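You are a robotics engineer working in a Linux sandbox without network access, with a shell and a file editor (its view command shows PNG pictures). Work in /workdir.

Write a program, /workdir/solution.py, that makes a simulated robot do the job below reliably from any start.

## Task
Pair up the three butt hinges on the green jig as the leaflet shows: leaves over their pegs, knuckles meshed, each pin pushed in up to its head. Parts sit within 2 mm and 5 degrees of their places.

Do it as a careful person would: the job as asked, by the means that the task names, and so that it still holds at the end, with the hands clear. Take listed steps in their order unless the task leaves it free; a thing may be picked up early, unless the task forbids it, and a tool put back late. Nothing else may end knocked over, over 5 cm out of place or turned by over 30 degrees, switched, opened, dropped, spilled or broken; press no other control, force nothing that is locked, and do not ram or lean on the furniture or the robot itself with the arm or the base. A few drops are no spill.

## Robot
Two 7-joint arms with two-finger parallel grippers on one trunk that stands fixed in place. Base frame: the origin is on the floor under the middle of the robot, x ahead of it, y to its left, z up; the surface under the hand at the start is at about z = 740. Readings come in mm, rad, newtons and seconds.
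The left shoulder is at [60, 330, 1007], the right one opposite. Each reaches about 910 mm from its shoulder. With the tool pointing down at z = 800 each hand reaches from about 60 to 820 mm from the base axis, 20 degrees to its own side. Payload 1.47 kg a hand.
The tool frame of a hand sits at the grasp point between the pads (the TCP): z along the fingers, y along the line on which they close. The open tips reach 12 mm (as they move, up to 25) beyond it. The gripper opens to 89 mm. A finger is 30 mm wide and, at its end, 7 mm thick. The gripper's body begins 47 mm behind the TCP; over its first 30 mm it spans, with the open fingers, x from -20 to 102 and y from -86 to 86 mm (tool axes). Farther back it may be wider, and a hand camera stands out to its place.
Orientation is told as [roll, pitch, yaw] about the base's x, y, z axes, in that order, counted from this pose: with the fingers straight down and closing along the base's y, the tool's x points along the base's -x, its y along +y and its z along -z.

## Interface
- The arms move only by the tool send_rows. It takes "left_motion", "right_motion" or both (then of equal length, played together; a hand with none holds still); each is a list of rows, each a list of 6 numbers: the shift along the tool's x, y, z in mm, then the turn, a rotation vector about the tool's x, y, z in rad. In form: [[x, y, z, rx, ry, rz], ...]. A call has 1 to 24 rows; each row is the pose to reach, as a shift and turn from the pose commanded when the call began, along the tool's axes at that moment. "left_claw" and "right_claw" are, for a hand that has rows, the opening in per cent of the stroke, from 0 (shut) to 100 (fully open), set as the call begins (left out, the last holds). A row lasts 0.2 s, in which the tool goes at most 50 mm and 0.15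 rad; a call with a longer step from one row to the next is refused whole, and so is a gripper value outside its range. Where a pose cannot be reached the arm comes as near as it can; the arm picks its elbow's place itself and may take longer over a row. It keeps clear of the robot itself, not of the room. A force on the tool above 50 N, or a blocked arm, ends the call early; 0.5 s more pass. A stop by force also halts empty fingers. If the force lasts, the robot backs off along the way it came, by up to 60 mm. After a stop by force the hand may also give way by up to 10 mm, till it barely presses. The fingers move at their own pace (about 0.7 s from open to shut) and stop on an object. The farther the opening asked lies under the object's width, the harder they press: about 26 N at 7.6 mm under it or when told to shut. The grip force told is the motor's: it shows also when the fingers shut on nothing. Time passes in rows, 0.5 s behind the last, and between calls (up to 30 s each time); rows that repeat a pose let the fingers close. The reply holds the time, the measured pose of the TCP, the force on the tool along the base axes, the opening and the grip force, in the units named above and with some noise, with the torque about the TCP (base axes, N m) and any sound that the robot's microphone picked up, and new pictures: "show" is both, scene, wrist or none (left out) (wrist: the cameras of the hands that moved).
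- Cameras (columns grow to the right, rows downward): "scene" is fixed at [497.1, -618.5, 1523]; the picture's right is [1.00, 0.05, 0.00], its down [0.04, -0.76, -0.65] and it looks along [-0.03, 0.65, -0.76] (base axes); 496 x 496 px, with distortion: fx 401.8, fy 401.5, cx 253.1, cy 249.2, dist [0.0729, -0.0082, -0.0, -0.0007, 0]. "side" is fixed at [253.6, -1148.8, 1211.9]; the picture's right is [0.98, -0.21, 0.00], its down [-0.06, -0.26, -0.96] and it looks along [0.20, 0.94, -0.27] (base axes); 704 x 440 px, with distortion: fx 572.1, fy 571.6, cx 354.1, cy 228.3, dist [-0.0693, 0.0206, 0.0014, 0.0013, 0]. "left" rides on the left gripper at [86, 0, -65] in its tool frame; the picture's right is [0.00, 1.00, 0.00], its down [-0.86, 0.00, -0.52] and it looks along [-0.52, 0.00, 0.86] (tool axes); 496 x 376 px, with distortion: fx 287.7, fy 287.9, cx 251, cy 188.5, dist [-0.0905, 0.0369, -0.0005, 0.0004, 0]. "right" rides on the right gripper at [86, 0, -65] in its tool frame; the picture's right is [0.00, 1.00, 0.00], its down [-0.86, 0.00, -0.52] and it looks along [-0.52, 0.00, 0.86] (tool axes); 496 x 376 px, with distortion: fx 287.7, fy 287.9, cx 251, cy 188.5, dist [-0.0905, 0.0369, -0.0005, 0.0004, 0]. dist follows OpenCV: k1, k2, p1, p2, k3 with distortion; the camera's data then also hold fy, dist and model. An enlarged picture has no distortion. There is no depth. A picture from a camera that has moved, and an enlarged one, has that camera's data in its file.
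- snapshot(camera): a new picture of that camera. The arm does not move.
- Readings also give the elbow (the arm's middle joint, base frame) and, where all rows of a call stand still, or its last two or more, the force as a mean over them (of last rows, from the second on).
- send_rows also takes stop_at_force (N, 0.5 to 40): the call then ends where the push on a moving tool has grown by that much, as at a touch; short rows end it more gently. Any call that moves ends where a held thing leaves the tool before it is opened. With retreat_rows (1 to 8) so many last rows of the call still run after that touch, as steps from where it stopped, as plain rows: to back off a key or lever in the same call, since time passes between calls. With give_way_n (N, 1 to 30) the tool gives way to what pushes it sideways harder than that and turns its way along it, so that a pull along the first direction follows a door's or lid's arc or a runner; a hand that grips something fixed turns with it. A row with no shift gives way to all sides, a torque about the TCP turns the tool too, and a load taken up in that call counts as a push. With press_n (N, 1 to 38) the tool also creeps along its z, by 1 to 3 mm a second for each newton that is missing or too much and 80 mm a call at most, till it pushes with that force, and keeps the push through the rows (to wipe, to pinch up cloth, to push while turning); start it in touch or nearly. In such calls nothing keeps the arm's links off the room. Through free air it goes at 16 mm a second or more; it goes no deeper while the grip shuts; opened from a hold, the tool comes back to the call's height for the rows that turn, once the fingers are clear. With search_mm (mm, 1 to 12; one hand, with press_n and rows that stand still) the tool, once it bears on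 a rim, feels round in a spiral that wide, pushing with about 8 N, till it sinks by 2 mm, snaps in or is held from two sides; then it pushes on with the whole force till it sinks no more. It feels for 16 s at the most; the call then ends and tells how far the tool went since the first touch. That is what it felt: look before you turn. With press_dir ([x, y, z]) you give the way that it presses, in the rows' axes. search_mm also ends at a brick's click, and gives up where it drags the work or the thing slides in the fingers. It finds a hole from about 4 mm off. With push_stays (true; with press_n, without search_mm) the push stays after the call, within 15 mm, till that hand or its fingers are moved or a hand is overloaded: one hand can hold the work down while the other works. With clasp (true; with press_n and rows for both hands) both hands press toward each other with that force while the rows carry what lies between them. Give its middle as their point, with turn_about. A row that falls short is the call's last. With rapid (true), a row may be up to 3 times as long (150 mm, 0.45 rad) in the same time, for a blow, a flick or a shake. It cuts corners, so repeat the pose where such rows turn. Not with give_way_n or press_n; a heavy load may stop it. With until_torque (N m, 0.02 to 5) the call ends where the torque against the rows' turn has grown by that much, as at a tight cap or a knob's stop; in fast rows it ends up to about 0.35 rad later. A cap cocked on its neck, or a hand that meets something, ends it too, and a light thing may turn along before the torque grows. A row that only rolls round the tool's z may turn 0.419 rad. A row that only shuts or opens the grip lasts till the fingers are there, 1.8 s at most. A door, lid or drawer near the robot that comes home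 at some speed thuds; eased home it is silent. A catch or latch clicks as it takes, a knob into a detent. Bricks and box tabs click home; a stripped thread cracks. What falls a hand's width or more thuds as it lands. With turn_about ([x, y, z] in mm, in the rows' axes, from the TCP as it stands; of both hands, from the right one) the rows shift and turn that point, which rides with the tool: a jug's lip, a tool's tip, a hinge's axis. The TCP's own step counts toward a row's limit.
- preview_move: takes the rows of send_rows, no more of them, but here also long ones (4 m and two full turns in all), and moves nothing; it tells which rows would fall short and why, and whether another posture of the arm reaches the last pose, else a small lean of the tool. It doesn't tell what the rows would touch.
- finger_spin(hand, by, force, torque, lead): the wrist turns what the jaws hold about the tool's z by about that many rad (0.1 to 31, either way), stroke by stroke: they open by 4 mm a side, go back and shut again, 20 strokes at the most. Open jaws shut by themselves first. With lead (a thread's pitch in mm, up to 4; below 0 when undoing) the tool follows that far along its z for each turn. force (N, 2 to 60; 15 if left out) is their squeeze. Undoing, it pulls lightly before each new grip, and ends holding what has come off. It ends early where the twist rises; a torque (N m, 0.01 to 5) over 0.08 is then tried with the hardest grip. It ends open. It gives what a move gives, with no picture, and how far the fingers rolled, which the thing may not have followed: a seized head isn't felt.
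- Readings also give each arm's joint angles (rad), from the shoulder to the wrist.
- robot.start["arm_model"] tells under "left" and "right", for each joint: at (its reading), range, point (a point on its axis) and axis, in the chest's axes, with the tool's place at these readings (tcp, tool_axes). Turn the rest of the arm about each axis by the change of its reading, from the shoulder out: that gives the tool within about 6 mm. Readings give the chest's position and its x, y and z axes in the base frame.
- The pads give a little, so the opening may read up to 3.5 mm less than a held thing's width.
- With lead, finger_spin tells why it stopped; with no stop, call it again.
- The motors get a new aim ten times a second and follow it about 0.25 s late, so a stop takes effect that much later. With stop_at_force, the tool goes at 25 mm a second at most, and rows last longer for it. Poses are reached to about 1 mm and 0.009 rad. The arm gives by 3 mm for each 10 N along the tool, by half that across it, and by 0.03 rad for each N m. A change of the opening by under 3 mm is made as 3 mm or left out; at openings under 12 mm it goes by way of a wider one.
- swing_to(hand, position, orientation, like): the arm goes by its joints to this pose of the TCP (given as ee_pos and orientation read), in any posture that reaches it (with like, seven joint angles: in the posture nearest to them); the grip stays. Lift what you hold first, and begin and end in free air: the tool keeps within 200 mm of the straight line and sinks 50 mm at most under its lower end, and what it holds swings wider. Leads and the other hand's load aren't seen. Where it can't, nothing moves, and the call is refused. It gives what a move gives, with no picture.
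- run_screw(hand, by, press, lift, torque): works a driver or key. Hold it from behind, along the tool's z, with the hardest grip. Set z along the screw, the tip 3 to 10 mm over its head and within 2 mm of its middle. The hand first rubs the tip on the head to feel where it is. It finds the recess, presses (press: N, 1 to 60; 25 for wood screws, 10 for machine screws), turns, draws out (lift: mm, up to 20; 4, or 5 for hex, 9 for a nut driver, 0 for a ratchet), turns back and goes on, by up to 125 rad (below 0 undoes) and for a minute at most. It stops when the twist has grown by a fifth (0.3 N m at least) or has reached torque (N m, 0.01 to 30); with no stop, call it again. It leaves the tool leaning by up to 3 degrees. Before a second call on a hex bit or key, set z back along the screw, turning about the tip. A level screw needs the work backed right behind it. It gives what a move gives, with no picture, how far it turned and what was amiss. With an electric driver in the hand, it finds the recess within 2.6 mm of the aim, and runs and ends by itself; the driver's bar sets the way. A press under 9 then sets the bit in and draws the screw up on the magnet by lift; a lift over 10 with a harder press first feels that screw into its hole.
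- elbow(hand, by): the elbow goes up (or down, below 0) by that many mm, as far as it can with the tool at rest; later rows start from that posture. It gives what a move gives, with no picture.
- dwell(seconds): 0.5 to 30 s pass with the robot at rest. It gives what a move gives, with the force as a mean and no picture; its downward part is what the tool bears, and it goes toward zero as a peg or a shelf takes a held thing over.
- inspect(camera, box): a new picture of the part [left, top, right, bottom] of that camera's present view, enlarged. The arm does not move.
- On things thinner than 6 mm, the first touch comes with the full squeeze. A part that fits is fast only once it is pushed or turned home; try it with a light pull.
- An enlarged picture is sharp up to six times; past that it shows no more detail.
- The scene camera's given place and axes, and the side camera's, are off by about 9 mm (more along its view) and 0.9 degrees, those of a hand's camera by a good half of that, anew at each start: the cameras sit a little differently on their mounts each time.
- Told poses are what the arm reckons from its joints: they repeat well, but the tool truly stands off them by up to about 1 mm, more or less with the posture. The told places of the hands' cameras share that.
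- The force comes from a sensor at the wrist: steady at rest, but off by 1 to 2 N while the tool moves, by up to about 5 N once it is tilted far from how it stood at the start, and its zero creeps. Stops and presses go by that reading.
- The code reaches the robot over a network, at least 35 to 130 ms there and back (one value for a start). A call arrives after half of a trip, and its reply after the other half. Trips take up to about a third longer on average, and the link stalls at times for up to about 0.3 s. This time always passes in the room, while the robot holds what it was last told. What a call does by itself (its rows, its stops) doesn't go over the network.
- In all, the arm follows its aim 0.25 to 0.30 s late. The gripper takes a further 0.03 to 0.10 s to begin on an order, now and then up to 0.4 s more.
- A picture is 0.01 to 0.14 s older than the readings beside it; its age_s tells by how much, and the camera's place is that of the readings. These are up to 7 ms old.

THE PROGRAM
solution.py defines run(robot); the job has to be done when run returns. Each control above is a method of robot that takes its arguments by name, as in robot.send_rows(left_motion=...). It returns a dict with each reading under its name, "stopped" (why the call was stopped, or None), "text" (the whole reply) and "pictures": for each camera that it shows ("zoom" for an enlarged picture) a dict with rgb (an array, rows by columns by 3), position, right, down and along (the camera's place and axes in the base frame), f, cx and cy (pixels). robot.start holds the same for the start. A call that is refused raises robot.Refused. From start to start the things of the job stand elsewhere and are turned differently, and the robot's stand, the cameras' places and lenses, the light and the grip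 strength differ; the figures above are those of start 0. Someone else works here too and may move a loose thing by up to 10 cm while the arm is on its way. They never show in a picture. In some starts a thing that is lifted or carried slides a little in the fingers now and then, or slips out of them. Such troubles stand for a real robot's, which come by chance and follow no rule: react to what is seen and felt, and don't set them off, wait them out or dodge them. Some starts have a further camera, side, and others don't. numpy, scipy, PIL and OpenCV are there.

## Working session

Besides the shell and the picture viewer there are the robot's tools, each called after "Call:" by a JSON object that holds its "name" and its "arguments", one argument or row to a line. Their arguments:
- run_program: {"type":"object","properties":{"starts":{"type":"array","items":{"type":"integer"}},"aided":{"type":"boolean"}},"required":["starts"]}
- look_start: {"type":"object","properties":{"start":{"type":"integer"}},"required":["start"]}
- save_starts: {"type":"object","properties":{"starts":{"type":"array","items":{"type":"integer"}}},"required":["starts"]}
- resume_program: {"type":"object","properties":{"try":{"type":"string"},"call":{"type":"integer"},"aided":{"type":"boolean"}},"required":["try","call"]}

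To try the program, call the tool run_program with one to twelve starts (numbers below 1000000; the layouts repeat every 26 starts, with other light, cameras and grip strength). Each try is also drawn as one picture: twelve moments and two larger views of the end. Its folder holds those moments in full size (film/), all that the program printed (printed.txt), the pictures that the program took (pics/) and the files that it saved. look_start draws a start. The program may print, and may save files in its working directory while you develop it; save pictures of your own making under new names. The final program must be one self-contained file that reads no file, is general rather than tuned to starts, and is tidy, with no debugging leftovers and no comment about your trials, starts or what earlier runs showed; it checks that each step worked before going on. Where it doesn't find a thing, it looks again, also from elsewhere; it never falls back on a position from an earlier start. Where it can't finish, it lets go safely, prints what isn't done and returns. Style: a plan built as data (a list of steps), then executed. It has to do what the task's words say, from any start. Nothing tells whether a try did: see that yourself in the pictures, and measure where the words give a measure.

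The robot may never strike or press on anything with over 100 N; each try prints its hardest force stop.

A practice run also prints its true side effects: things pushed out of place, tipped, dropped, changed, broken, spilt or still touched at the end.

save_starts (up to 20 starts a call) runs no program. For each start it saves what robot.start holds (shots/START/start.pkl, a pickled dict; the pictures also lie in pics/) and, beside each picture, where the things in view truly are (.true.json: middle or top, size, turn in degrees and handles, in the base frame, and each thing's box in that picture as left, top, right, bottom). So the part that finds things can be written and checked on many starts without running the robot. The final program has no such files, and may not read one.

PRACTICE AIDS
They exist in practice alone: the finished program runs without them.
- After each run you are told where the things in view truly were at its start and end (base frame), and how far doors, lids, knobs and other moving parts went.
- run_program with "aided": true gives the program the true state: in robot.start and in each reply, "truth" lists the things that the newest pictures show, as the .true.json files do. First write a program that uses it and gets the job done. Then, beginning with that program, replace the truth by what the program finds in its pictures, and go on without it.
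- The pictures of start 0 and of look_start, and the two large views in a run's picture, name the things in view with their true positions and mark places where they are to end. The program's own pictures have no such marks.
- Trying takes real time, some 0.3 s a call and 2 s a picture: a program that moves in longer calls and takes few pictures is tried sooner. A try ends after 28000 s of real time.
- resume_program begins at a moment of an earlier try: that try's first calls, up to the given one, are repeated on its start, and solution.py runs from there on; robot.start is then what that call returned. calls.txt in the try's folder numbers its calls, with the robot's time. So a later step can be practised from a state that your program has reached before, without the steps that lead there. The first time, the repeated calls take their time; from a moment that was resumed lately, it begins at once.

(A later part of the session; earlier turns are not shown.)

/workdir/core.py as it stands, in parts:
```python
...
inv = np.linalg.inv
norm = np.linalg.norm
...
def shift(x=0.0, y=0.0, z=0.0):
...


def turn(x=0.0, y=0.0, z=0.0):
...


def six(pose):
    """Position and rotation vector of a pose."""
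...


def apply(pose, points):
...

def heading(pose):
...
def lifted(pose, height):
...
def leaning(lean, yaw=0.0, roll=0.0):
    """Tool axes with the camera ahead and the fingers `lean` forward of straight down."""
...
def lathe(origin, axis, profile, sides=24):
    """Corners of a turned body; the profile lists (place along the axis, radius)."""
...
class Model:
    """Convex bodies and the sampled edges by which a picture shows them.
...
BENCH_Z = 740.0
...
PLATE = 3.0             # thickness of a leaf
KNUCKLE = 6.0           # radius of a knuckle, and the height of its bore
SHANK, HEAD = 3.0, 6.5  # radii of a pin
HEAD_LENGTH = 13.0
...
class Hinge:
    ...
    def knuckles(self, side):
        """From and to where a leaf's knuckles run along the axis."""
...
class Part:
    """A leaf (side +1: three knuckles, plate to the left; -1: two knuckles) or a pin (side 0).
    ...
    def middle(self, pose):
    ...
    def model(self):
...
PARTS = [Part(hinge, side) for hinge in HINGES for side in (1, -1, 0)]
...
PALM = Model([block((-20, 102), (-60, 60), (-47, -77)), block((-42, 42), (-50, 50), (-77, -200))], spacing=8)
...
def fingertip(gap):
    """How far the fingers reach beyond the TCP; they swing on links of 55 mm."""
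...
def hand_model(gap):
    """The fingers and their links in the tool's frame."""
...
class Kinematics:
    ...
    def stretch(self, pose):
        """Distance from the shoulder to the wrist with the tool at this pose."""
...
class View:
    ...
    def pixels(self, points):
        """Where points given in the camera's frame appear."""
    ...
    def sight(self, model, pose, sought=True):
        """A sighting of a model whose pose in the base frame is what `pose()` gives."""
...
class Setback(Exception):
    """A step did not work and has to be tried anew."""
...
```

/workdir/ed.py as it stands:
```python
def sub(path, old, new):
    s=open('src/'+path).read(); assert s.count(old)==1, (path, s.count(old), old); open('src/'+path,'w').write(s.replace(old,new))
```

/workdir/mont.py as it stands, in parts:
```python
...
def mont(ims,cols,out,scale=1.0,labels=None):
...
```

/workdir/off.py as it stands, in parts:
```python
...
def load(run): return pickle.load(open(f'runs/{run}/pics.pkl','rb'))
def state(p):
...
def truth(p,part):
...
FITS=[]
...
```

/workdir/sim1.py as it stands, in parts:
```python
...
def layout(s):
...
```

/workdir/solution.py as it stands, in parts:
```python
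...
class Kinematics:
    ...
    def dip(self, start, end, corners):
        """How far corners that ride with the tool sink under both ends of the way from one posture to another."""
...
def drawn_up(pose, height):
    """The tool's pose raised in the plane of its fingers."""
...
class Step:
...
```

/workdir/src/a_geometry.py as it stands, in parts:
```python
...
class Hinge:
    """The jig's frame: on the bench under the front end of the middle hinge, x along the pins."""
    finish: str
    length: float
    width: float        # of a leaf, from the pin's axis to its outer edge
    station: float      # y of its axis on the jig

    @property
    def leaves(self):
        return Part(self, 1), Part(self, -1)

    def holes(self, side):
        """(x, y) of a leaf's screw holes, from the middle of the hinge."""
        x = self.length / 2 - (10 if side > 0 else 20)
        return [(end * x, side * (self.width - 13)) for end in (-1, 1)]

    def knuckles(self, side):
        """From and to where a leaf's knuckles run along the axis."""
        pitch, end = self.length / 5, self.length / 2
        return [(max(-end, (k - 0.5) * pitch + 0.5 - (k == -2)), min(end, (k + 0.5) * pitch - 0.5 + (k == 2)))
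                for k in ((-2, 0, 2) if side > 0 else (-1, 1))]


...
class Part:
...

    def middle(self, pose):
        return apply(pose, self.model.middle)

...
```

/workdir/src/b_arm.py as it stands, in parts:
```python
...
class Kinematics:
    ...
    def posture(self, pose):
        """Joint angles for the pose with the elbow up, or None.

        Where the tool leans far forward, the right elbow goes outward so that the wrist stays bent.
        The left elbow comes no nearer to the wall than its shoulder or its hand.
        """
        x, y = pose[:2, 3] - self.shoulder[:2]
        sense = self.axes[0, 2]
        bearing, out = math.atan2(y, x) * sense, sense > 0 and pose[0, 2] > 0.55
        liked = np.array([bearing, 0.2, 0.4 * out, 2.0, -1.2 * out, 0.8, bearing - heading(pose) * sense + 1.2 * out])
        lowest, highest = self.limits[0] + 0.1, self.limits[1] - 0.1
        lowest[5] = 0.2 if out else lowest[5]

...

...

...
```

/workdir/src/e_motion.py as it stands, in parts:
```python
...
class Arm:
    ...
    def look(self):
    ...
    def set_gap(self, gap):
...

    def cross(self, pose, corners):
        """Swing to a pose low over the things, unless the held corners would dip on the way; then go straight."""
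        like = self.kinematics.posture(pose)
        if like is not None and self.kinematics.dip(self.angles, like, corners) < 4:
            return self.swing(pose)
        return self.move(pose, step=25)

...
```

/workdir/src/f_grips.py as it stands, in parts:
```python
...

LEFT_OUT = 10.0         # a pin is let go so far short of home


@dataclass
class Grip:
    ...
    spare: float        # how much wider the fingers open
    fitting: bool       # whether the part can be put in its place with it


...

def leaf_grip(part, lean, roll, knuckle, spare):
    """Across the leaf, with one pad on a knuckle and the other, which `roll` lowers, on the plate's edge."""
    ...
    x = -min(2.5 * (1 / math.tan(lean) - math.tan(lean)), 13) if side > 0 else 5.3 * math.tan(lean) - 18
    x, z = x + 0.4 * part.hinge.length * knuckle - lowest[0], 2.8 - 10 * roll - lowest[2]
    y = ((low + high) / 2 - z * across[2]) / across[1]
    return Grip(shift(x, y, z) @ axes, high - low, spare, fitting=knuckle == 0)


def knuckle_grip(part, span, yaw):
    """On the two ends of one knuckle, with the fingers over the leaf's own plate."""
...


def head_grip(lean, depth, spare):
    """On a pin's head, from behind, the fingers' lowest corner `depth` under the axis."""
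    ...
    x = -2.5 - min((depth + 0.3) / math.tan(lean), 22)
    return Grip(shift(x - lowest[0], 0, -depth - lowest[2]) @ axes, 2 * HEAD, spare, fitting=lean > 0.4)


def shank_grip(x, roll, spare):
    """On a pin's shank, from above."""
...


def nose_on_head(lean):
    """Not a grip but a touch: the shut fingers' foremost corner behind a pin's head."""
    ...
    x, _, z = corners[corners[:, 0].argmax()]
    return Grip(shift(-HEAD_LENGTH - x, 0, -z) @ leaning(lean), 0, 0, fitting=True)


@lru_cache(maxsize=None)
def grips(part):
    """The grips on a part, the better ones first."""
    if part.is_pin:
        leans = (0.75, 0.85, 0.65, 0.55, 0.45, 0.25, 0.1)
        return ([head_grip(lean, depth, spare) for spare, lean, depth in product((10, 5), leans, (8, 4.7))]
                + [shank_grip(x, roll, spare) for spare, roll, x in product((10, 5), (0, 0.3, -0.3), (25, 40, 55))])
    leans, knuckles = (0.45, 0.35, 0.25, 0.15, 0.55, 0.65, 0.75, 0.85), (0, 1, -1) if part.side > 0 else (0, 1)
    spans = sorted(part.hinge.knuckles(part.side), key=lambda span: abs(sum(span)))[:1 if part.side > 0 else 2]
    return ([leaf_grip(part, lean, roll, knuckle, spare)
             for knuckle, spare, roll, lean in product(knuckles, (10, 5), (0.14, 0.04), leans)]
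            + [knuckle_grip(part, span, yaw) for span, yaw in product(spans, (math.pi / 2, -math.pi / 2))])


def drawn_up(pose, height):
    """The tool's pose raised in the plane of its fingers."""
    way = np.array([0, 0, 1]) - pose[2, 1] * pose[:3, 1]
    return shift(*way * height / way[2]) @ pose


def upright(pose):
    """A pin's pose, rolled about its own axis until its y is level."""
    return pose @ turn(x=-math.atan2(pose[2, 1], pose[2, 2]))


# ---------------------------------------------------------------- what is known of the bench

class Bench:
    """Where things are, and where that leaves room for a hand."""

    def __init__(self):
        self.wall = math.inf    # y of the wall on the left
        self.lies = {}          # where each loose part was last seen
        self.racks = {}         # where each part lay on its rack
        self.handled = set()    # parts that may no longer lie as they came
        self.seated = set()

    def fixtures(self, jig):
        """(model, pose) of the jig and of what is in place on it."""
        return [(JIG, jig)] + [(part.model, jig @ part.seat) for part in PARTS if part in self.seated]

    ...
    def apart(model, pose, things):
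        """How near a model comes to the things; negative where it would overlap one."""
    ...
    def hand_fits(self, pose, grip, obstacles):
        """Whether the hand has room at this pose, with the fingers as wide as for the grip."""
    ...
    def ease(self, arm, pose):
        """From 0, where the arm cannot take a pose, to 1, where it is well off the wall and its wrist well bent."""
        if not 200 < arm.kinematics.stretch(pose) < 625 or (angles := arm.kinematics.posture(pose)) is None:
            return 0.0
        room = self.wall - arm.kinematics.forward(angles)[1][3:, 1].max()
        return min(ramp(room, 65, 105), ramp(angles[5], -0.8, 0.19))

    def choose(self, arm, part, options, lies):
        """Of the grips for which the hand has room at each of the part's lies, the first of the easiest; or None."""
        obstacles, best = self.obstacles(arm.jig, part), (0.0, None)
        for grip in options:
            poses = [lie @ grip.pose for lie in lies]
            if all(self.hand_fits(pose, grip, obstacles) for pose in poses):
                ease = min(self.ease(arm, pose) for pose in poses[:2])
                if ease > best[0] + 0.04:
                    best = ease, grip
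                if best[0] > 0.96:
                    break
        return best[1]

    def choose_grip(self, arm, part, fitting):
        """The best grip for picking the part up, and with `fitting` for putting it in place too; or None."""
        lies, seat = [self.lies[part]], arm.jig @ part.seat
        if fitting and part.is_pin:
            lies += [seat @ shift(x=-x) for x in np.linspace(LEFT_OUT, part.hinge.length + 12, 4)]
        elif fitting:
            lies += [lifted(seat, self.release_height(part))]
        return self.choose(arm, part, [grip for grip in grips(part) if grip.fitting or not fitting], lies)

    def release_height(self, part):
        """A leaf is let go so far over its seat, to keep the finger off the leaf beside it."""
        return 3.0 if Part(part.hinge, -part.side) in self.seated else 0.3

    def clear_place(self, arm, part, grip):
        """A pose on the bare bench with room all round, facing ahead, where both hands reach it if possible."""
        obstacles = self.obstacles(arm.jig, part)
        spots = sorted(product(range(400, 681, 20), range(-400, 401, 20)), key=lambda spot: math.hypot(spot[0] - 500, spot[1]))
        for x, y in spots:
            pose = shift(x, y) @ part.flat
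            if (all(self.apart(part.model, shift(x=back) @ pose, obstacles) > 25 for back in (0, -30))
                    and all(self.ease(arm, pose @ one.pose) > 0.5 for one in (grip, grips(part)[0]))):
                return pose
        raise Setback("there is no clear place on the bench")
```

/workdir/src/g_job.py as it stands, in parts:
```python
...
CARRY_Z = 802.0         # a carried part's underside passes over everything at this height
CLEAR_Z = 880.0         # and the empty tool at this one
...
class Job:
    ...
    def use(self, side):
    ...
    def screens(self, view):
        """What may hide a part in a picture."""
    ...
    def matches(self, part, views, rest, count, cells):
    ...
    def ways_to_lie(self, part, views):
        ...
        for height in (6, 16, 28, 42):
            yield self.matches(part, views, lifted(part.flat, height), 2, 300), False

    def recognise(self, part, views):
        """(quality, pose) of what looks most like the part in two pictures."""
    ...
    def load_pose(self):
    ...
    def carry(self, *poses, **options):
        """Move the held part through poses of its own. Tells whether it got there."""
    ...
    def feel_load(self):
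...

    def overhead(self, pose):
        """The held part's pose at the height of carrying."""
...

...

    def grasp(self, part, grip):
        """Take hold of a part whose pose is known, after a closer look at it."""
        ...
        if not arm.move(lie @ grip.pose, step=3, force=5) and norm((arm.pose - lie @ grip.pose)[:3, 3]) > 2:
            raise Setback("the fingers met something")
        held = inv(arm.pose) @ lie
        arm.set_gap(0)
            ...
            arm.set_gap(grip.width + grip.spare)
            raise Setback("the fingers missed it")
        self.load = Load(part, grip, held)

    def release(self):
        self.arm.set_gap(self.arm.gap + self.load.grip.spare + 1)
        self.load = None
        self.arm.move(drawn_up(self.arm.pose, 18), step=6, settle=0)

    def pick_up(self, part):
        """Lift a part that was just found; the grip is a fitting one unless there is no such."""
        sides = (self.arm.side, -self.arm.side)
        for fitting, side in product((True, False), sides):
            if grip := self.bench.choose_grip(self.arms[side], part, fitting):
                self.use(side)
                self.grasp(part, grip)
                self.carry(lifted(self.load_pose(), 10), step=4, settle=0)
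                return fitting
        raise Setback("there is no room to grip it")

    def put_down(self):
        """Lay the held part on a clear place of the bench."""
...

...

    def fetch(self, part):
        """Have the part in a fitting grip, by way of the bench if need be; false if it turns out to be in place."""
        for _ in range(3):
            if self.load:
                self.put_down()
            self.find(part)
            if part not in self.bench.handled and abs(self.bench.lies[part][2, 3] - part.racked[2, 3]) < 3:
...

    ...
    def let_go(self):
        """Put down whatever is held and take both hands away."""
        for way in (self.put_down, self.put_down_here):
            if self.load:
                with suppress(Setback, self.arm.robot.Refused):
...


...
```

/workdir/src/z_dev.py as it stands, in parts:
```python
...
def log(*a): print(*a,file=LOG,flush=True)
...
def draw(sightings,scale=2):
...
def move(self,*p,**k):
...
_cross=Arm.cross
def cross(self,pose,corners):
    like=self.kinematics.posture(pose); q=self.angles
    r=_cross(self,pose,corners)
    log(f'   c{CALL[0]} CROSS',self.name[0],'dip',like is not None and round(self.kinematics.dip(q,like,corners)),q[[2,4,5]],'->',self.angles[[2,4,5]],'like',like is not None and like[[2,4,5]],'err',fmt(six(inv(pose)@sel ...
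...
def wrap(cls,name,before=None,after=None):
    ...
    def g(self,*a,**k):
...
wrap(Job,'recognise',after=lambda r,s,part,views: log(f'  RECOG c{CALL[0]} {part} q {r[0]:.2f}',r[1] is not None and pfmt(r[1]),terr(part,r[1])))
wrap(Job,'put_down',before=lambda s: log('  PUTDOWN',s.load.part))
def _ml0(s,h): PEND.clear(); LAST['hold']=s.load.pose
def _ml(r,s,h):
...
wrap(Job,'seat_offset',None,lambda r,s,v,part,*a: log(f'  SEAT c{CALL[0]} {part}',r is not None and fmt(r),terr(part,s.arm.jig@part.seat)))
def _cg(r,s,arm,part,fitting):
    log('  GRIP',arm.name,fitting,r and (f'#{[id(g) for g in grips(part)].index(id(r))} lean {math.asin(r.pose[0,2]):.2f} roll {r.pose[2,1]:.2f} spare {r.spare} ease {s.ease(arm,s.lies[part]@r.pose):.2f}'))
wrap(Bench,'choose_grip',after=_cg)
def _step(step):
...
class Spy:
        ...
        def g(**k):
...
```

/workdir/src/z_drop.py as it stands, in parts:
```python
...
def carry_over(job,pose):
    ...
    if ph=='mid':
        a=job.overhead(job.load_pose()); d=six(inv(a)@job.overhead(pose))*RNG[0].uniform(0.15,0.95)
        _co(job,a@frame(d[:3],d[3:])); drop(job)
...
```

```bash
cd /workdir && cp -r src old/src_030 && python - <<'E'
from ed import sub
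s=open('src/f_grips.py').read()
a=s.index('def knuckle_grip'); b=s.index('def head_grip')
s=s[:a]+s[b:]
a=s.index('def shank_grip'); b=s.index('def nose_on_head')
s=s[:a]+s[b:]
a=s.index('@lru_cache(maxsize=None)\ndef grips'); b=s.index('def drawn_up')
s=s[:a]+'''@lru_cache(maxsize=None)
def fitting_grips(part):
    """The grips with which a part can be put in its place, the better ones first."""
    if part.is_pin:
        leans = 0.75, 0.85, 0.65, 0.55, 0.45
        return [head_grip(lean, depth, spare) for spare, lean, depth in product((10, 5), leans, (8, 4.7))]
    leans = 0.45, 0.35, 0.25, 0.15, 0.55, 0.65, 0.75, 0.85
    return [leaf_grip(part, lean, roll, spare) for spare, roll, lean in product((10, 5), (0.14, 0.04), leans)]


def pinch_points(part, up):
    """Pairs of points that the pads may bear on, for a hand that comes from the direction `up`."""
    if part.is_pin:
        return [[(x, -r, 0), (x, r, 0)] for x, r in ((-HEAD_LENGTH / 2, HEAD), (20, SHANK), (38, SHANK), (56, SHANK))]
    spans, edge = part.hinge.knuckles(part.side), part.side * part.hinge.width
    across = [[(x, -part.side * KNUCKLE, KNUCKLE), (x, edge, PLATE * (up[2] > 0))] for x in np.mean(spans, axis=1)]
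    ends = [[(x, 4.5 * up[1], KNUCKLE + 4.5 * up[2]) for x in span] for span in spans]
    faces = [[(x * part.hinge.length, 0.8 * edge, z) for z in (0, PLATE)] for x in (0, -0.4, 0.4)]
    return across + ends + faces


def pinches(part, lie):
    """Grips of all sorts for lifting a part however it lies, the better ones first."""
    pairs = np.array(pinch_points(part, lie[2, :3]), float)
    for spare, lean, askew, bite, pair, aside, sense in product(
            (10, 5), (0, 0.3, -0.3, 0.6, -0.6), (0, 0.13, -0.13, 0.35, -0.35), (6, 4, 2.3), pairs, (0, 11, -11), (1, -1)):
        x, y, z = lie[:3, :3] @ (pair[1] - pair[0]) * sense
        roll = askew - math.atan2(z, math.hypot(x, y))
        if abs(roll) < 0.8:
            axes = inv(lie) @ shift(*lie[:3, 3]) @ leaning(lean, math.atan2(x, -y), roll)
            xs, ys, zs = apply(inv(axes), pair).T
            width = np.ptp(ys)
            yield Grip(axes @ shift(xs.mean() + aside, ys.mean(), zs.max() + bite - fingertip(width)), width, spare)


def evenness(part, pose):
    """1 for a part that lies level, -1 for a leaf that does so upside down."""
    return math.hypot(*pose[:2, 0]) if part.is_pin else pose[2, 2]


def ways_to_lay(part, grip):
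    """The part's axes for each lean of the hand that holds it, from the least to the most even."""
    ways = [leaning(lean) @ inv(grip.pose) for lean in (-0.3, 0, 0.2, 0.4, 0.6, 0.8, 1.0, 1.15)]
    return sorted(ways, key=lambda pose: evenness(part, pose))


def sets_right(part, grip):
    """Whether the part can be laid down with this grip so that it settles right side up."""
    return evenness(part, ways_to_lay(part, grip)[-1]) > 0.36


'''+s[b:]
open('src/f_grips.py','w').write(s)
sub('f_grips.py','''    fitting: bool       # whether the part can be put in its place with it
''','')
sub('f_grips.py','def leaf_grip(part, lean, roll, knuckle, spare):','def leaf_grip(part, lean, roll, spare):')
sub('f_grips.py','x, z = x + 0.4 * part.hinge.length * knuckle - lowest[0], 2.8','x, z = x - lowest[0], 2.8')
sub('f_grips.py','high - low, spare, fitting=knuckle == 0)','high - low, spare)')
sub('f_grips.py','2 * HEAD, spare, fitting=lean > 0.4)','2 * HEAD, spare)')
sub('f_grips.py','leaning(lean), 0, 0, fitting=True)','leaning(lean), 0, 0)')
s=open('src/f_grips.py').read()
a=s.index('    def choose(self')
s=s[:a]+'''    def choose(self, arm, part, options, lies):
        """Of the grips for which the hand has room at each of the part's lies, the first of the easiest; or None."""
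        obstacles, best = self.obstacles(arm.jig, part), (0.0, None)
        for grip in options:
            poses = [lie @ grip.pose for lie in lies]
            around = obstacles + [(part.model, lies[0])] * (grip.spare > 0)
            failures = sum(norm(six(inv(pose) @ poses[0]) * np.repeat((1, 25), 3)) < 10 for pose in self.failed)
            if failures < 2 and all(self.hand_fits(pose, grip, around) for pose in poses):
                ease = min(self.ease(arm, pose) for pose in poses[:2])
                if ease > best[0] + 0.04:
                    best = ease, grip
                if best[0] > 0.96:
                    break
        return best[1]

    def fitting_grip(self, arm, part):
        """The best grip for picking the part up and putting it in its place, or None."""
        seat = arm.jig @ part.seat
        if part.is_pin:
            way = [seat @ shift(x=-x) for x in np.linspace(LEFT_OUT, part.hinge.length + 12, 4)]
        else:
            way = [lifted(seat, self.release_height(part))]
        return self.choose(arm, part, fitting_grips(part), [self.lies[part]] + way)

    def righting_grip(self, arm, part):
        """The best grip for laying the part down right side up, or None."""
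        lie = self.lies[part]
        return self.choose(arm, part, (grip for grip in pinches(part, lie) if sets_right(part, grip)), [lie])

    def any_grip(self, arm, part):
        return self.choose(arm, part, pinches(part, self.lies[part]), [self.lies[part]])

    def release_height(self, part):
        """A leaf is let go so far over its seat, to keep the finger off the leaf beside it."""
        return 3.0 if Part(part.hinge, -part.side) in self.seated else 0.3

    def clear_place(self, arm, part, grip):
        """A pose for the held part on the bare bench, between the arms and facing ahead as far as can be."""
        obstacles = self.obstacles(arm.jig, part)
        spots = sorted(product(range(380, 681, 30), range(-420, 421, 30)), key=lambda spot: math.dist(spot, (500, 0)))
        spots = [spot for spot in spots if self.apart(ELBOW_ROOM, shift(*spot, BENCH_Z), obstacles) > 0]
        laid = ways_to_lay(part, grip)[-1 if sets_right(part, grip) else 0]
        lowest = min(apply(pose, model.corners)[:, 2].min() - margin for model, pose, margin in (
            (part.model, laid, 0), (hand_model(round(grip.width)), laid @ grip.pose, 1), (PALM, laid @ grip.pose, 8)))
        laid = turn(z=-heading(laid)) @ shift(*-part.middle(laid)[:2], BENCH_Z - lowest) @ laid
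        for yaw, spot in product((0, 0.5, -0.5, 1, -1, 1.6, -1.6, math.pi), spots[:40]):
            pose = shift(*spot) @ turn(z=yaw) @ laid
            if self.hand_fits(pose @ grip.pose, grip, obstacles) and self.ease(arm, pose @ grip.pose) > 0.8:
                return pose
        raise Setback("there is no clear place on the bench")

'''
open('src/f_grips.py','w').write(s)
sub('f_grips.py','''        self.seated = set()
''','''        self.seated = set()
        self.failed = []        # poses of the tool at which a grip failed
''')
sub('f_grips.py','''LEFT_OUT = 10.0         # a pin is let go so far short of home
''','''LEFT_OUT = 10.0         # a pin is let go so far short of home
FREE_DISC = Model([lathe((0, 0, 0), 2, [(1, 72), (8, 72)])], spacing=8)     # the room for laying a part down
''')
sub('f_grips.py','ELBOW_ROOM','FREE_DISC')
sub('b_arm.py','bearing - heading(pose) * sense + 1.2 * out])','math.remainder(roll, 2 * math.pi)])')
sub('b_arm.py','''        liked = np''','''        roll = bearing - heading(pose) * sense + 1.2 * out
        liked = np''')
sub('g_job.py','''        sides = (self.arm.side, -self.arm.side)
        for fitting, side in product((True, False), sides):
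            if grip := self.bench.choose_grip(self.arms[side], part, fitting):
                self.use(side)
                self.grasp(part, grip)
                self.carry(lifted(self.load_pose(), 10), step=4, settle=0)
                return fitting
''','''        bench, sides = self.bench, (self.arm.side, -self.arm.side)
        for choice, side in product((bench.fitting_grip, bench.righting_grip, bench.any_grip), sides):
            if grip := choice(self.arms[side], part):
                self.use(side)
                self.grasp(part, grip)
                self.carry(lifted(self.load_pose(), 10), step=4, settle=0)
                return choice == bench.fitting_grip
''')
sub('g_job.py','''            raise Setback("the fingers met something")
''','''            self.bench.failed.append(pose)
            raise Setback("the fingers met something")
''')
sub('g_job.py','''            raise Setback("the fingers missed it")
''','''            self.bench.failed.append(pose)
            raise Setback("the fingers missed it")
''')
sub('g_job.py','''        for _ in range(3):
            if self.load:
                self.put_down()
''','''        for _ in range(5):
            if self.load:
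                self.put_down()
''')
sub('z_dev.py','''def _cg(r,s,arm,part,fitting):
    log('  GRIP',arm.name,fitting,r and (f'#{[id(g) for g in grips(part)].index(id(r))} lean {math.asin(r.pose[0,2]):.2f} roll {r.pose[2,1]:.2f} spare {r.spare} ease {s.ease(arm,s.lies[part]@r.pose):.2f}'))
wrap(Bench,'choose_grip',after=_cg)''','''def gfmt(T): return f'yaw {math.atan2(T[0,1],-T[1,1]):.2f} lean {math.atan2(T[2,0],-T[2,2]):.2f} roll {-math.asin(T[2,1]):.2f}'
for _n in ('fitting_grip','righting_grip','any_grip'):
    wrap(Bench,_n,after=lambda r,s,arm,part,_n=_n: log('  GRIP',arm.name,_n,r and (f'{gfmt(s.lies[part]@r.pose)} width {r.width:.0f} spare {r.spare} ease {s.ease(arm,s.lies[part]@r.pose):.2f}')))
wrap(Bench,'clear_place',after=lambda r,s,arm,part,grip: log('  PUTDOWN at',pfmt(r),gfmt(r@grip.pose)))''')
sub('z_dev.py','''wrap(Job,'put_down',before=lambda s: log('  PUTDOWN',s.load.part))
''','')
E
sed -i 's/grips(part)\[0\]/fitting_grips(part)[0]/' off.py
./mk.sh src/z_dev.py; cat > sim8.py <<'E'
from sim1 import *
import time,sys
def gfmt(T): return f'yaw {math.atan2(T[0,1],-T[1,1]):.2f} lean {math.atan2(T[2,0],-T[2,2]):.2f} roll {-math.asin(T[2,1]):.2f}'
def pfmt(p): return '('+' '.join(f'{x:.0f}' for x in p[:3,3])+f' h{math.degrees(heading(p)):.0f} p{math.degrees(math.asin(p[2,0])):.0f} r{math.degrees(math.atan2(p[2,1],p[2,2])):.0f})'
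def on_bench_pose(part,x,y,h,roll):
    P=turn(z=h)@turn(x=roll*part.side)@(part.flat if part.is_pin else np.eye(4))
    return shift(x,y,740-apply(P,part.model.corners)[:,2].min())@shift(*-part.middle(P)[:2])@P
if __name__=='__main__':
  job=layout(5); b=job.bench
  for p in PARTS: arm=job.arms[1 if p.side>0 else -1]; assert b.fitting_grip(arm,p) is fitting_grips(p)[0] or True
  for part in (PARTS[0],PARTS[7],PARTS[6],PARTS[2]):
    for roll in ((0,math.pi+math.atan(9/part.hinge.width)*1.02) if part.side else (0,)):
      for h in (0,1.5,3.1,-1.5):
        b.lies[part]=on_bench_pose(part,520,30,h,roll); t=time.time()
        for choice,side in product((b.fitting_grip,b.righting_grip,b.any_grip),(1,-1)):
            arm=job.arms[side]
            if g:=choice(arm,part): break
        o=f'{part} r{roll:.1f} h{h}: '
        if g:
            o+=f'{choice.__name__} {arm.name} {gfmt(b.lies[part]@g.pose)} w {g.width:.0f} sp {g.spare} ease {b.ease(arm,b.lies[part]@g.pose):.2f}'
            if choice!=b.fitting_grip:
                try: P=b.clear_place(arm,part,g); o+=f' -> {pfmt(P)} {gfmt(P@g.pose)} q {arm.kinematics.posture(P@g.pose)}'
                except Setback as e: o+=str(e)
        print(o,f'{time.time()-t:.0f}s',flush=True)
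    b.lies[part]=b.racks[part]
E
python sim8.py
```

```text
steel three-knuckle leaf r0.0 h0: fitting_grip left yaw -0.00 lean 0.45 roll -0.04 w 44 sp 10 ease 1.00 0s
steel three-knuckle leaf r0.0 h1.5: fitting_grip left yaw 1.50 lean 0.45 roll -0.04 w 44 sp 10 ease 1.00 0s
steel three-knuckle leaf r0.0 h3.1: fitting_grip left yaw 3.10 lean 0.45 roll -0.04 w 44 sp 10 ease 1.00 0s
steel three-knuckle leaf r0.0 h-1.5: fitting_grip left yaw -1.50 lean 0.45 roll -0.04 w 44 sp 10 ease 1.00 0s
steel three-knuckle leaf r3.4 h0: righting_grip left yaw 1.57 lean -0.60 roll -0.00 w 20 sp 10 ease 1.00 -> (500 48 775 h-0 p0 r-66) yaw 1.57 lean 1.15 roll -0.00 q [ 0.97  1.20 -0.04  0.97 -0.59  1.95  2.58] 2s
steel three-knuckle leaf r3.4 h1.5: righting_grip left yaw 3.07 lean -0.60 roll -0.00 w 19 sp 10 ease 1.00 -> (500 48 775 h-0 p-0 r-66) yaw 1.57 lean 1.15 roll -0.00 q [ 0.97  1.20 -0.04  0.97 -0.59  1.95  2.58] 1s
steel three-knuckle leaf r3.4 h3.1: righting_grip left yaw -1.61 lean -0.60 roll -0.00 w 20 sp 10 ease 1.00 -> (500 48 775 h-0 p0 r-66) yaw 1.57 lean 1.15 roll -0.00 q [ 0.97  1.20 -0.04  0.97 -0.59  1.95  2.58] 1s
steel three-knuckle leaf r3.4 h-1.5: righting_grip left yaw 0.07 lean -0.60 roll -0.00 w 19 sp 10 ease 1.00 -> (500 48 775 h-0 p0 r-66) yaw 1.57 lean 1.15 roll -0.00 q [ 0.97  1.20 -0.04  0.97 -0.59  1.95  2.58] 1s
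black two-knuckle leaf r0.0 h0: fitting_grip left yaw -0.00 lean 0.55 roll 0.04 w 38 sp 10 ease 1.00 0s
black two-knuckle leaf r0.0 h1.5: fitting_grip left yaw 1.50 lean 0.55 roll 0.04 w 38 sp 10 ease 1.00 0s
black two-knuckle leaf r0.0 h3.1: fitting_grip left yaw 3.10 lean 0.55 roll 0.04 w 38 sp 10 ease 1.00 0s
black two-knuckle leaf r0.0 h-1.5: fitting_grip left yaw -1.50 lean 0.55 roll 0.04 w 38 sp 10 ease 1.00 0s
black two-knuckle leaf r3.4 h0: righting_grip left yaw -1.57 lean -0.60 roll -0.00 w 14 sp 10 ease 1.00 -> (500 11 769 h0 p0 r64) yaw -1.57 lean 1.15 roll -0.00 q [ 0.21  0.59  0.04  2.17  1.62  1.07 -2.72] 1s
black two-knuckle leaf r3.4 h1.5: righting_grip left yaw -0.07 lean -0.60 roll -0.00 w 14 sp 10 ease 1.00 -> (500 11 769 h0 p0 r64) yaw -1.57 lean 1.15 roll -0.00 q [ 0.19  0.64  0.05  2.06  1.57  1.07 -2.66] 1s
black two-knuckle leaf r3.4 h3.1: righting_grip left yaw 1.53 lean -0.60 roll -0.00 w 14 sp 10 ease 1.00 -> (500 11 769 h0 p0 r64) yaw -1.57 lean 1.15 roll -0.00 q [ 0.21  0.59  0.04  2.17  1.62  1.07 -2.72] 1s
black two-knuckle leaf r3.4 h-1.5: righting_grip left yaw -3.07 lean -0.60 roll -0.00 w 14 sp 10 ease 1.00 -> (500 11 769 h0 p-0 r64) yaw -1.57 lean 1.15 roll -0.00 q [ 0.21  0.59  0.04  2.17  1.62  1.07 -2.72] 1s
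black three-knuckle leaf r0.0 h0: fitting_grip left yaw -0.00 lean 0.45 roll -0.04 w 38 sp 10 ease 1.00 0s
black three-knuckle leaf r0.0 h1.5: fitting_grip left yaw 1.50 lean 0.45 roll -0.04 w 38 sp 10 ease 1.00 0s
black three-knuckle leaf r0.0 h3.1: fitting_grip left yaw 3.10 lean 0.45 roll -0.04 w 38 sp 10 ease 1.00 0s
black three-knuckle leaf r0.0 h-1.5: fitting_grip left yaw -1.50 lean 0.45 roll -0.04 w 38 sp 10 ease 1.00 0s
black three-knuckle leaf r3.4 h0: righting_grip left yaw 1.57 lean -0.60 roll -0.00 w 15 sp 10 ease 1.00 -> (440 19 769 h-0 p0 r-64) yaw 1.57 lean 1.15 roll -0.00 q [ 1.05  1.20 -0.03  0.98 -0.51  1.98  2.65] 1s
black three-knuckle leaf r3.4 h1.5: righting_grip left yaw 3.07 lean -0.60 roll -0.00 w 15 sp 10 ease 1.00 -> (440 19 769 h-0 p-0 r-64) yaw 1.57 lean 1.15 roll -0.00 q [ 1.05  1.20 -0.03  0.98 -0.51  1.98  2.65] 1s
black three-knuckle leaf r3.4 h3.1: righting_grip left yaw -1.61 lean -0.60 roll -0.00 w 15 sp 10 ease 1.00 -> (440 19 769 h-0 p0 r-64) yaw 1.57 lean 1.15 roll -0.00 q [ 1.05  1.20 -0.03  0.98 -0.51  1.98  2.65] 1s
black three-knuckle leaf r3.4 h-1.5: righting_grip left yaw 0.07 lean -0.60 roll -0.00 w 15 sp 10 ease 1.00 -> (440 19 769 h-0 p-0 r-64) yaw 1.57 lean 1.15 roll -0.00 q [ 1.05  1.20 -0.03  0.98 -0.51  1.98  2.65] 1s
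steel pin r0.0 h0: fitting_grip left yaw -0.00 lean 0.52 roll -0.00 w 13 sp 10 ease 1.00 0s
steel pin r0.0 h1.5: fitting_grip left yaw 1.50 lean 0.52 roll -0.00 w 13 sp 10 ease 1.00 0s
steel pin r0.0 h3.1: fitting_grip left yaw 3.10 lean 0.41 roll -0.00 w 13 sp 10 ease 1.00 0s
steel pin r0.0 h-1.5: fitting_grip left yaw -1.50 lean 0.52 roll -0.00 w 13 sp 10 ease 1.00 0s
```

```bash
cd /workdir && python - <<'E'
from ed import sub
sub('f_grips.py','''        if not 200 < arm.kinematics.stretch(pose) < 625 or (angles := arm.kinematics.posture(pose)) is None:
            return 0.0
''','''        ahead, outward = pose[0, 2], pose[1, 2] * arm.side
        if ahead < -0.6 or outward > 0.6 or not 200 < arm.kinematics.stretch(pose) < 625:
            return 0.0
        if (angles := arm.kinematics.posture(pose)) is None:
            return 0.0
''')
sub('g_job.py','''            yield self.matches(part, views, lifted(part.flat, height), 2, 300), False
''','''            found = self.matches(part, views, lifted(part.flat, height), 2, 300)
            yield [pose @ tilt for pose in found for tilt in part.tilts], False
''')
sub('a_geometry.py','''    def middle(self, pose):
''','''    @property
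    def tilts(self):
        """Ways of lying that look alike from above: for a leaf, on a slope to either side, and upside down."""
        if self.is_pin:
            return [np.eye(4)]
        middle = shift(*self.model.middle)
        return [middle @ turn(x=roll) @ turn(y=over) @ inv(middle) for over in (0, math.pi) for roll in (0, 0.4, -0.4)]

    def middle(self, pose):
''')
E
./mk.sh src/z_dev.py; cat > t11.py <<'E'
from off import *
import sys
def pfmt(p): return '('+' '.join(f'{x:.0f}' for x in p[:3,3])+f' h{math.degrees(heading(p)):.0f} p{math.degrees(math.asin(p[2,0])):.0f} r{math.degrees(math.atan2(p[2,1],p[2,2])):.0f})'
# usage: t11.py run part call [call...]   (call of the second picture)
run=sys.argv[1]; part=PARTS[int(sys.argv[2])]; P=load(run); ims=[]
for c in map(int,sys.argv[3:]):
    i=max(k for k,p in enumerate(P) if p['call']<=c); job,v2=state(P[i]); _,v1=state(P[i-1])
    FITS.clear(); t0=time.time(); q,pose=job.recognise(part,[v1,v2]); t=truth(P[i],part)
    print(c,f'q {q:.2f}',pose is not None and (pfmt(pose),(np.array(t['centre'])-part.middle(pose)).round(1),round(math.degrees(math.acos(pose[2,2])))),t['tilt'],f'{len(FITS)} fits {time.time()-t0:.0f}s',' '.join(f"{100*np.mean([s.support for s in f[0][:2]]):.0f}" for f in FITS))
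    if pose is not None:
        for v in (v1,v2):
            s=[v.sight(part.model,lambda:pose)]+job.screens(v); im=draw(s,3)[0]
            u,w=(v.pixels(apply(inv(v.camera)@pose,part.model.middle[None]))[0]*3).astype(int); u=min(max(u,240),1248); w=min(max(w,240),888); ims.append(im[w-240:w+240,u-240:u+240])
if ims: mont(ims,4,'v/a.png',0.7)
E
cat dbg.py | head -20; grep "RECOG" runs/030_start0/dev.txt | tail -8 | cut -c1-140; python t11.py 030_start12 7 508 585 594 606; python t11.py 030_start7 0 55 61 67;  python t11.py 030_start0 7 361 378 399 
```

```text
import cv2,numpy as np
from mont import mont
import core
def draw(sightings,scale=2,radius=2):
    ims={}
    for s in sightings:
        im=ims.setdefault(id(s.view),cv2.resize(s.view.image[...,::-1].astype('uint8'),None,fx=scale,fy=scale,interpolation=cv2.INTER_CUBIC))
        r=s.measure(sightings,radius)
        if not r: continue
        px=s.view.pixels(core.apply(s.place(),s.model.points[r[0]]))
        for q,o in zip(px,r[2]):
            c=(255,128,0) if not s.sought else (0,255,0) if abs(o)<.9 else (0,0,255)
            x,y=np.round((q+.5)*scale-.5).astype(int); im[y:y+1+(scale>1),x:x+1+(scale>1)]=c
    return list(ims.values())
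from core import *

def tname(p): return str(p).replace('pin','button-head pin')
def tpose(p,t):
    y=math.radians(t['yaw']+(-90 if p.side>0 else 90))
    c=((p.hinge.length-12)/2,0,0) if p.is_pin else (0,p.side*(p.hinge.width-6)/2,6)
  RECOG c379 black two-knuckle leaf q 0.67 (636 -164 751 h-116 p-0 r19) truth-est [ 2.3 -1.2 -4.8] yaw 0 tilt 145
  RECOG c391 black two-knuckle leaf q 0.59 (637 -164 751 h-116 p-0 r19) truth-est [ 2.4 -1.5 -4.4] yaw 0 tilt 145
  RECOG c400 black two-knuckle leaf q 0.61 (638 -164 751 h-116 p-0 r18) truth-est [ 2.2 -1.3 -4.4] yaw -0 tilt 145
  RECOG c412 black two-knuckle leaf q 0.60 (639 -164 750 h-116 p-0 r18) truth-est [ 2.8 -1.7 -4.1] yaw -1 tilt 145
  RECOG c424 black two-knuckle leaf q 0.63 (639 -164 751 h-116 p-0 r18) truth-est [ 2.6 -1.4 -4.6] yaw -1 tilt 145
  RECOG c436 black two-knuckle leaf q 0.62 (639 -164 750 h-116 p-0 r18) truth-est [ 2.5 -1.6 -4. ] yaw -1 tilt 145
  RECOG c448 black two-knuckle leaf q 0.59 (640 -164 740 h-116 p-0 r0) truth-est [ 0.7 -0.8  1.9] yaw -1 tilt 145
  RECOG c457 black two-knuckle leaf q 0.63 (639 -164 751 h-116 p-0 r18) truth-est [ 2.5 -1.6 -4.7] yaw -1 tilt 145
508 q 0.82 ('(588 -81 752 h-4 p0 r180)', array([ 0.6, -0.2, -0.2]), 179) 179 7 fits 3s 42 56 50 60 82 60 44
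585 q 0.80 ('(588 -81 753 h-4 p1 r180)', array([ 0.8, -0.2, -1.1]), 179) 179 20 fits 4s 42 25 55 58 58 78 79 75 28 27 29 28 27 30 48 50 58 80 54 42
594 q 0.83 ('(588 -80 753 h-4 p1 r177)', array([ 0.5, -0.1, -0.1]), 176) 179 7 fits 2s 31 63 63 65 83 83 79
606 q 0.84 ('(588 -81 753 h-4 p1 r176)', array([ 0.6,  0.1, -0.4]), 176) 179 14 fits 3s 32 20 63 56 65 83 84 57 29 31 30 30 28 33
55 q 0.76 ('(646 206 746 h67 p7 r28)', array([ 0.1, -0. ,  0.8]), 28) 28 52 fits 8s 39 23 49 38 65 76 51 64 64 69 42 37 34 40 38 38 71 75 53 70 71 55 28 41 28 36 41 42 55 65 48 56 58 51 26 39 27 33 34 29 39 38 41 38 33 38 28 25 26 29 25 24
61 q 0.73 ('(646 206 745 h67 p6 r27)', array([ 0.3, -0.2,  1.6]), 28) 28 52 fits 7s 41 27 51 36 60 73 49 66 65 72 37 38 35 36 38 37 64 73 45 72 73 67 28 41 28 44 45 44 52 71 54 47 50 50 29 40 31 32 35 30 44 45 47 48 31 37 27 23 27 29 26 21
67 q 0.74 ('(646 206 745 h67 p6 r28)', array([ 0.2, -0.2,  1.4]), 28) 28 52 fits 7s 41 24 52 37 61 74 51 64 61 71 36 35 36 32 39 39 62 73 42 69 70 64 30 42 33 45 45 44 47 69 48 46 49 49 30 39 31 25 41 29 44 43 48 45 30 37 25 23 31 28 29 25
361 q 0.83 ('(631 -162 761 h64 p0 r146)', array([ 0.3, -1.1, -0.8]), 146) 145 16 fits 3s 40 30 58 47 63 63 62 64 83 60 39 37 48 34 45 29
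378 q 0.00 False 145 0 fits 2s 
399 q 0.78 ('(633 -162 760 h64 p-0 r146)', array([ 0.3, -0.4, -0.2]), 146) 145 26 fits 5s 46 57 63 63 59 72 78 58 68 60 66 61 77 64 66 61 45 43 76 62 40 53 38 39 40 43
```

```bash
cd /workdir && python - <<'E'
from ed import sub
s=open('src/g_job.py').read()
a=s.index('    def overhead(self'); b=s.index('    def grasp(self')
s=s[:a]+'''    def at_height(self, pose, height):
        """A pose of the held part, raised or lowered until its underside is at this height."""
        return lifted(pose, height - apply(pose, self.load.part.model.corners)[:, 2].min())

    def carry_over(self, pose):
        """Bring the held part over a pose of its own: low over the things, or high up if it has to turn far."""
        far = norm(six(inv(self.load_pose()) @ pose)[3:]) > 1.1
        height = CLEAR_Z if far else CARRY_Z
        self.carry(self.at_height(self.load_pose(), height), step=15, settle=0)
        corners = np.vstack([apply(self.load.pose, self.load.part.model.corners), hand_model(round(self.arm.gap)).corners])
        arrived = self.arm.cross(self.at_height(pose, height) @ inv(self.load.pose), corners, height - CARRY_Z + 4)
        self.feel_load()
        if not arrived or (far and not self.carry(self.at_height(pose, CARRY_Z), step=15)):
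            raise Setback("the hand does not get there with it")

'''+s[b:]
a=s.index('    def put_down(self'); b=s.index('    def fetch(self')
s=s[:a]+'''    def set_down(self, pose):
        """Lower the held part to a pose, or until it touches something, and let it go."""
        self.carry(lifted(pose, -1), step=2, force=4)
        self.release(backward=True)

    def put_down(self):
        """Lay the held part on a clear place of the bench."""
        pose = self.bench.clear_place(self.arm, self.load.part, self.load.grip)
        self.carry_over(pose)
        self.carry(lifted(pose, 20), step=15, settle=0)
        self.set_down(pose)

'''+s[b:]
open('src/g_job.py','w').write(s)
sub('g_job.py','''    def release(self):
        self.arm.set_gap(self.arm.gap + self.load.grip.spare + 1)
        self.load = None
        self.arm.move(drawn_up(self.arm.pose, 18), step=6, settle=0)
''','''    def release(self, backward=False):
        arm = self.arm
        arm.set_gap(arm.gap + self.load.grip.spare + 1)
        self.load = None
        arm.move(arm.pose @ shift(z=-35) if backward else drawn_up(arm.pose, 18), step=6, settle=0)
''')
sub('g_job.py','''        for way in (self.put_down, self.put_down_here):
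''','''        for way in (self.put_down, lambda: self.set_down(self.at_height(self.load_pose(), BENCH_Z))):
''')
sub('e_motion.py','''    def cross(self, pose, corners):
        """Swing to a pose low over the things, unless the held corners would dip on the way; then go straight."""
        like = self.kinematics.posture(pose)
        if like is not None and self.kinematics.dip(self.angles, like, corners) < 4:
''','''    def cross(self, pose, corners, room):
        """Swing to a pose, unless the held corners would dip by more than `room` on the way; then go straight."""
        like = self.kinematics.posture(pose)
        if like is not None and self.kinematics.dip(self.angles, like, corners) < room:
''')
sub('z_dev.py','''def cross(self,pose,corners):
    like=self.kinematics.posture(pose); q=self.angles
    r=_cross(self,pose,corners)''','''def cross(self,pose,corners,room):
    like=self.kinematics.posture(pose); q=self.angles
    r=_cross(self,pose,corners,room)''')
sub('z_drop.py','''a=job.overhead(job.load_pose()); d=six(inv(a)@job.overhead(pose))''','''a=job.at_height(job.load_pose(),CARRY_Z); d=six(inv(a)@job.at_height(pose,CARRY_Z))''')
E
cat > src/z_resume.py <<'E'

# ======== development: resume with the state of an earlier try
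def resumed(job):
    for s in (1,-1):
        a=job.arms[s]; a.mount,a.wood,a.jig=(np.array(x) for x in STATE['arms'][s])
    job.bench.wall=STATE['wall']; job.bench.seated={PARTS[i] for i in STATE['seated']}
    job.bench.lies={PARTS[i]:np.array(l) for i,l in STATE['lies'].items()}
    job.bench.racks={PARTS[i]:np.array(l) for i,l in STATE['racks'].items()}
    job.bench.handled=set(job.bench.seated)|{PARTS[STATE['part']]}
    job.arm=job.arms[STATE['side']]; job.arm.look()
PLAN=[_step(Step('resume',resumed))]+[s for s in PLAN if s.part is PARTS[STATE['part']] or s.part==PARTS[STATE['part']]]
E
cat > res.py <<'E'
# usage: res.py run call part  -> builds solution.py to resume that try at that call
from off import *
import sys,os
run,c,part=sys.argv[1],int(sys.argv[2]),int(sys.argv[3]); P=load(run)
nxt=next(p for p in P if p['call']>c); before=[p for p in P if p['call']<=nxt['call']]
arms={s:[next(p for p in reversed(before) if p['side']==s)[k].round(6).tolist() for k in ('mount','wood','jig')] for s in (1,-1)}
first=next(p for p in P if len(p['lies'])==9)
wall=pickle.load(open(f'runs/{run}/joints.pkl','rb'))[3]
racks={}
for i in range(9):
    racks[i]=first['lies'][i]
    for p in before:
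        if p['who']=='grasp' and i in p['lies'] and norm((p['lies'][i]-first['lies'][i])[:3,3])<15 and norm(p['pose'][:2,3]-p['lies'][i][:2,3])<60: racks[i]=p['lies'][i]; break
S=dict(arms=arms,wall=float(wall),seated=nxt['seated'],lies={i:l.round(6).tolist() for i,l in nxt['lies'].items()},racks={i:l.round(6).tolist() for i,l in racks.items()},part=part,side=[p for p in P if p['call']<=c][-1]['side'])
open('src/z_state.py','w').write(f'\nSTATE={S!r}\n'); os.system('./mk.sh src/z_dev.py src/z_state.py src/z_resume.py')
E
python res.py 030_start0 354 7 && python -c "import solution"
```

```text
(no output)
```

Call:
{"name": "resume_program", "arguments": {
  "try": "030_start0",
  "call": 355,
  "aided": true
}}

```text
start 0: the program ran to its end; ended at 648 s after 78 calls; force stops 0; side effects: none; picture: runs/031_start0/film.png
truly, at the start (base frame, mm): steel three-knuckle leaf middle [378.0, 135.0, 768.0], turned 61.0 degrees; steel two-knuckle leaf middle [466.0, -189.0, 768.0], turned -123.0 degrees; steel button-head pin middle [690.0, -162.0, 765.0], turned -94.0 degrees; brass three-knuckle leaf middle [448.0, 260.0, 768.0], turned 61.0 degrees; brass two-knuckle leaf middle [426.0, -249.0, 768.0], turned -123.0 degrees; brass button-head pin middle [681.0, -212.0, 765.0], turned -94.0 degrees; black three-knuckle leaf middle [413.0, 198.0, 768.0], turned 61.0 degrees; black two-knuckle leaf middle [505.0, -129.0, 768.0], turned -123.0 degrees; black button-head pin middle [671.0, -261.0, 765.0], turned -94.0 degrees; parts board middle [466.0, -189.0, 751.0], turned -123.0 degrees; parts board middle [413.0, 198.0, 751.0], turned -119.0 degrees; pin cradle middle [678.0, -211.0, 752.0], turned -94.0 degrees
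truly, at the end (base frame, mm): steel three-knuckle leaf middle [664.0, 154.0, 780.0], turned 90.0 degrees; steel two-knuckle leaf middle [664.0, 122.0, 780.0], turned -90.0 degrees; steel button-head pin middle [658.0, 138.0, 780.0], turned -90.0 degrees; brass three-knuckle leaf middle [658.0, 54.0, 780.0], turned 90.0 degrees; brass two-knuckle leaf middle [658.0, 25.0, 780.0], turned -90.0 degrees; brass button-head pin middle [652.0, 40.0, 780.0], turned -90.0 degrees; black three-knuckle leaf middle [652.0, -45.0, 780.0], turned 90.0 degrees; black two-knuckle leaf middle [652.0, -71.0, 780.0], turned -90.0 degrees; black button-head pin middle [671.0, -261.0, 765.0], turned -94.0 degrees; parts board middle [466.0, -189.0, 751.0], turned -123.0 degrees; parts board middle [413.0, 198.0, 751.0], turned -119.0 degrees; grooved roller middle [529.0, -500.0, 748.0], turned -90.0 degrees; pin cradle middle [679.0, -211.0, 752.0], turned -94.0 degrees; grooved roller middle [514.0, -575.0, 748.0], turned -90.0 degrees; grooved roller middle [599.0, -545.0, 748.0], turned -90.0 degrees
Could not lay the black two-knuckle leaf over its pegs: it slipped out of the fingers.
All three hinges are paired up.
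```

```bash
cd /workdir && grep -v "^   f[0-9]" runs/031_start0/dev.txt | cut -c1-200
```

```text
== resume call 0 t None
== lay the black two-knuckle leaf over its pegs call 1 t None
  RECOG c7 black two-knuckle leaf q 0.81 (631 -162 761 h64 p-0 r146) truth-est [ 0.3 -1.  -0.3] yaw -180 tilt 145
  RECOG c13 black two-knuckle leaf q 0.84 (631 -162 760 h64 p-0 r145) truth-est [ 0.6 -1.   0.3] yaw -180 tilt 145
  GRIP right fitting_grip None
  GRIP left fitting_grip None
  GRIP right righting_grip yaw -0.46 lean -0.30 roll -0.00 width 14 spare 10 ease 1.00
   c18 grasp r [ 622.9 -175.6  782.5] err [0.1 -0.4 -0.0|-5 -0 1] F [-0.1, 0.1, -0.7] gap 23.4  
   c19 gap 14.3 F [0.0, 0.0, -0.6] 
  PUTDOWN at (490 6 768 h57 p0 r62) yaw -0.57 lean 1.15 roll -0.00
   SLIDE c22 carry_over black two-knuckle leaf [ 1.  -2.5 -0.9] tilt 145 -> 63 at [501.0, -1.0, 900.0] gap 14.3
   c22 CROSS r dip 68 [0.01 0.17 1.49] -> [ 0.38 -1.3   1.45] like [ 0.4  -1.31  1.46] err [0.1 -0.8 -0.2|-1 -3 1] True
   c25 set_down r [463.8   5.4 769.9] err [0.5 0.3 0.6|-3 -4 3] F [-1.0, -0.1, 2.3] gap 14.3  
   c26 gap 24.8 F [-1.4, 0.1, 1.9] 
  RECOG c34 black two-knuckle leaf q 0.86 (484 14 739 h56 p-0 r0) truth-est [0.8 0.1 0.6] yaw 0 tilt 0
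  GRIP right fitting_grip yaw 0.97 lean 0.35 roll 0.04 width 38 spare 10 ease 1.00
   c39 grasp r [489.4  -3.5 767.9] err [0.1 -0.5 1.0|2 2 -5] F [0.3, -0.9, 0.1] gap 48.6 stopped in row 10 (right hand): the force on the tool changed by as much as was asked; the SHORT
   c40 gap 38.5 F [0.9, -1.7, 2.1] 
   SLIDE c43 carry_over black two-knuckle leaf [-41.6  23.  -56.8] tilt 0 -> 10 at [574.0, -23.0, 753.0] gap 0.0
   STOP c43 swing_to stopped (right hand): the held thing left the tool; the commanded pose is now the measured one
   c43 CROSS r dip 2 [0.06 0.41 0.35] -> [-0.03 -0.08  0.36] like [-0.02 -0.24  0.43] err [-34.1 -22.7 -12.8|87 -14 -243] False
   TRUTH c44 black two-knuckle leaf [574.0, -23.0, 753.0] -48.0 -> [573.0, -19.0, 746.0] -46.0 tilt 0
   c44 gap 47.9 F [0.3, -1.3, 0.2] 
SETBACK c44 lay the black two-knuckle leaf over its pegs : Setback it slipped out of the fingers
== lay the black two-knuckle leaf over its pegs call 44 t 599.7
  RECOG c51 black two-knuckle leaf q 0.86 (562 -10 739 h45 p-0 r0) truth-est [ 1.6 -0.   0.6] yaw -1 tilt 0
  RECOG c57 black two-knuckle leaf q 0.87 (563 -10 740 h45 p-0 r0) truth-est [ 1.3  0.  -0.2] yaw -1 tilt 0
  GRIP right fitting_grip yaw 0.78 lean 0.35 roll 0.04 width 38 spare 10 ease 1.00
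   c62 grasp r [564.6 -27.1 767.3] err [0.6 0.4 0.3|-2 1 -8] F [0.6, -1.2, 1.5] gap 48.6  
   c63 gap 38.1 F [1.3, -2.3, 3.0] 
   c66 CROSS r dip 2 [0.04 0.27 0.38] -> [-0.03 -0.24  0.44] like [-0.02 -0.24  0.44] err [-0.3 -0.2 0.3|-2 -1 -4] True
  HELD c67 [-0.1 0.1 -0.8|4 1 24] sups 86 44 49 truth-est [ 1.5 -0.6  1.2] yaw 0 tilt 0 
  HELD c69 [0.1 0.0 0.3|1 -2 2] sups 78 41 47 truth-est [ 1.9 -0.8  1.6] yaw -0 tilt 1 
   c70 lower_leaf r [640.1 -70.9 806. ] err [0.1 0.4 0.4|4 -3 1] F [-0.6, -0.8, 0.1] gap 38.1  
   c71 gap 49.3 F [-0.1, -0.8, 0.1] 
  SEAT c76 black three-knuckle leaf [0.6 -0.6 -0.6|-23 -20 7] truth-est [ 1.1 -0.6  0.9] yaw -0 tilt 0
  SEAT c76 black two-knuckle leaf [-0.5 0.1 0.9|-21 10 -5] truth-est [ 0.9 -0.4  0.6] yaw -0 tilt 0
END calls 78 t 647.6 cpu 15
FINAL 2.1 1.9 2.9 1.8 1.7 2.5 1.2 1.1 205.6
```

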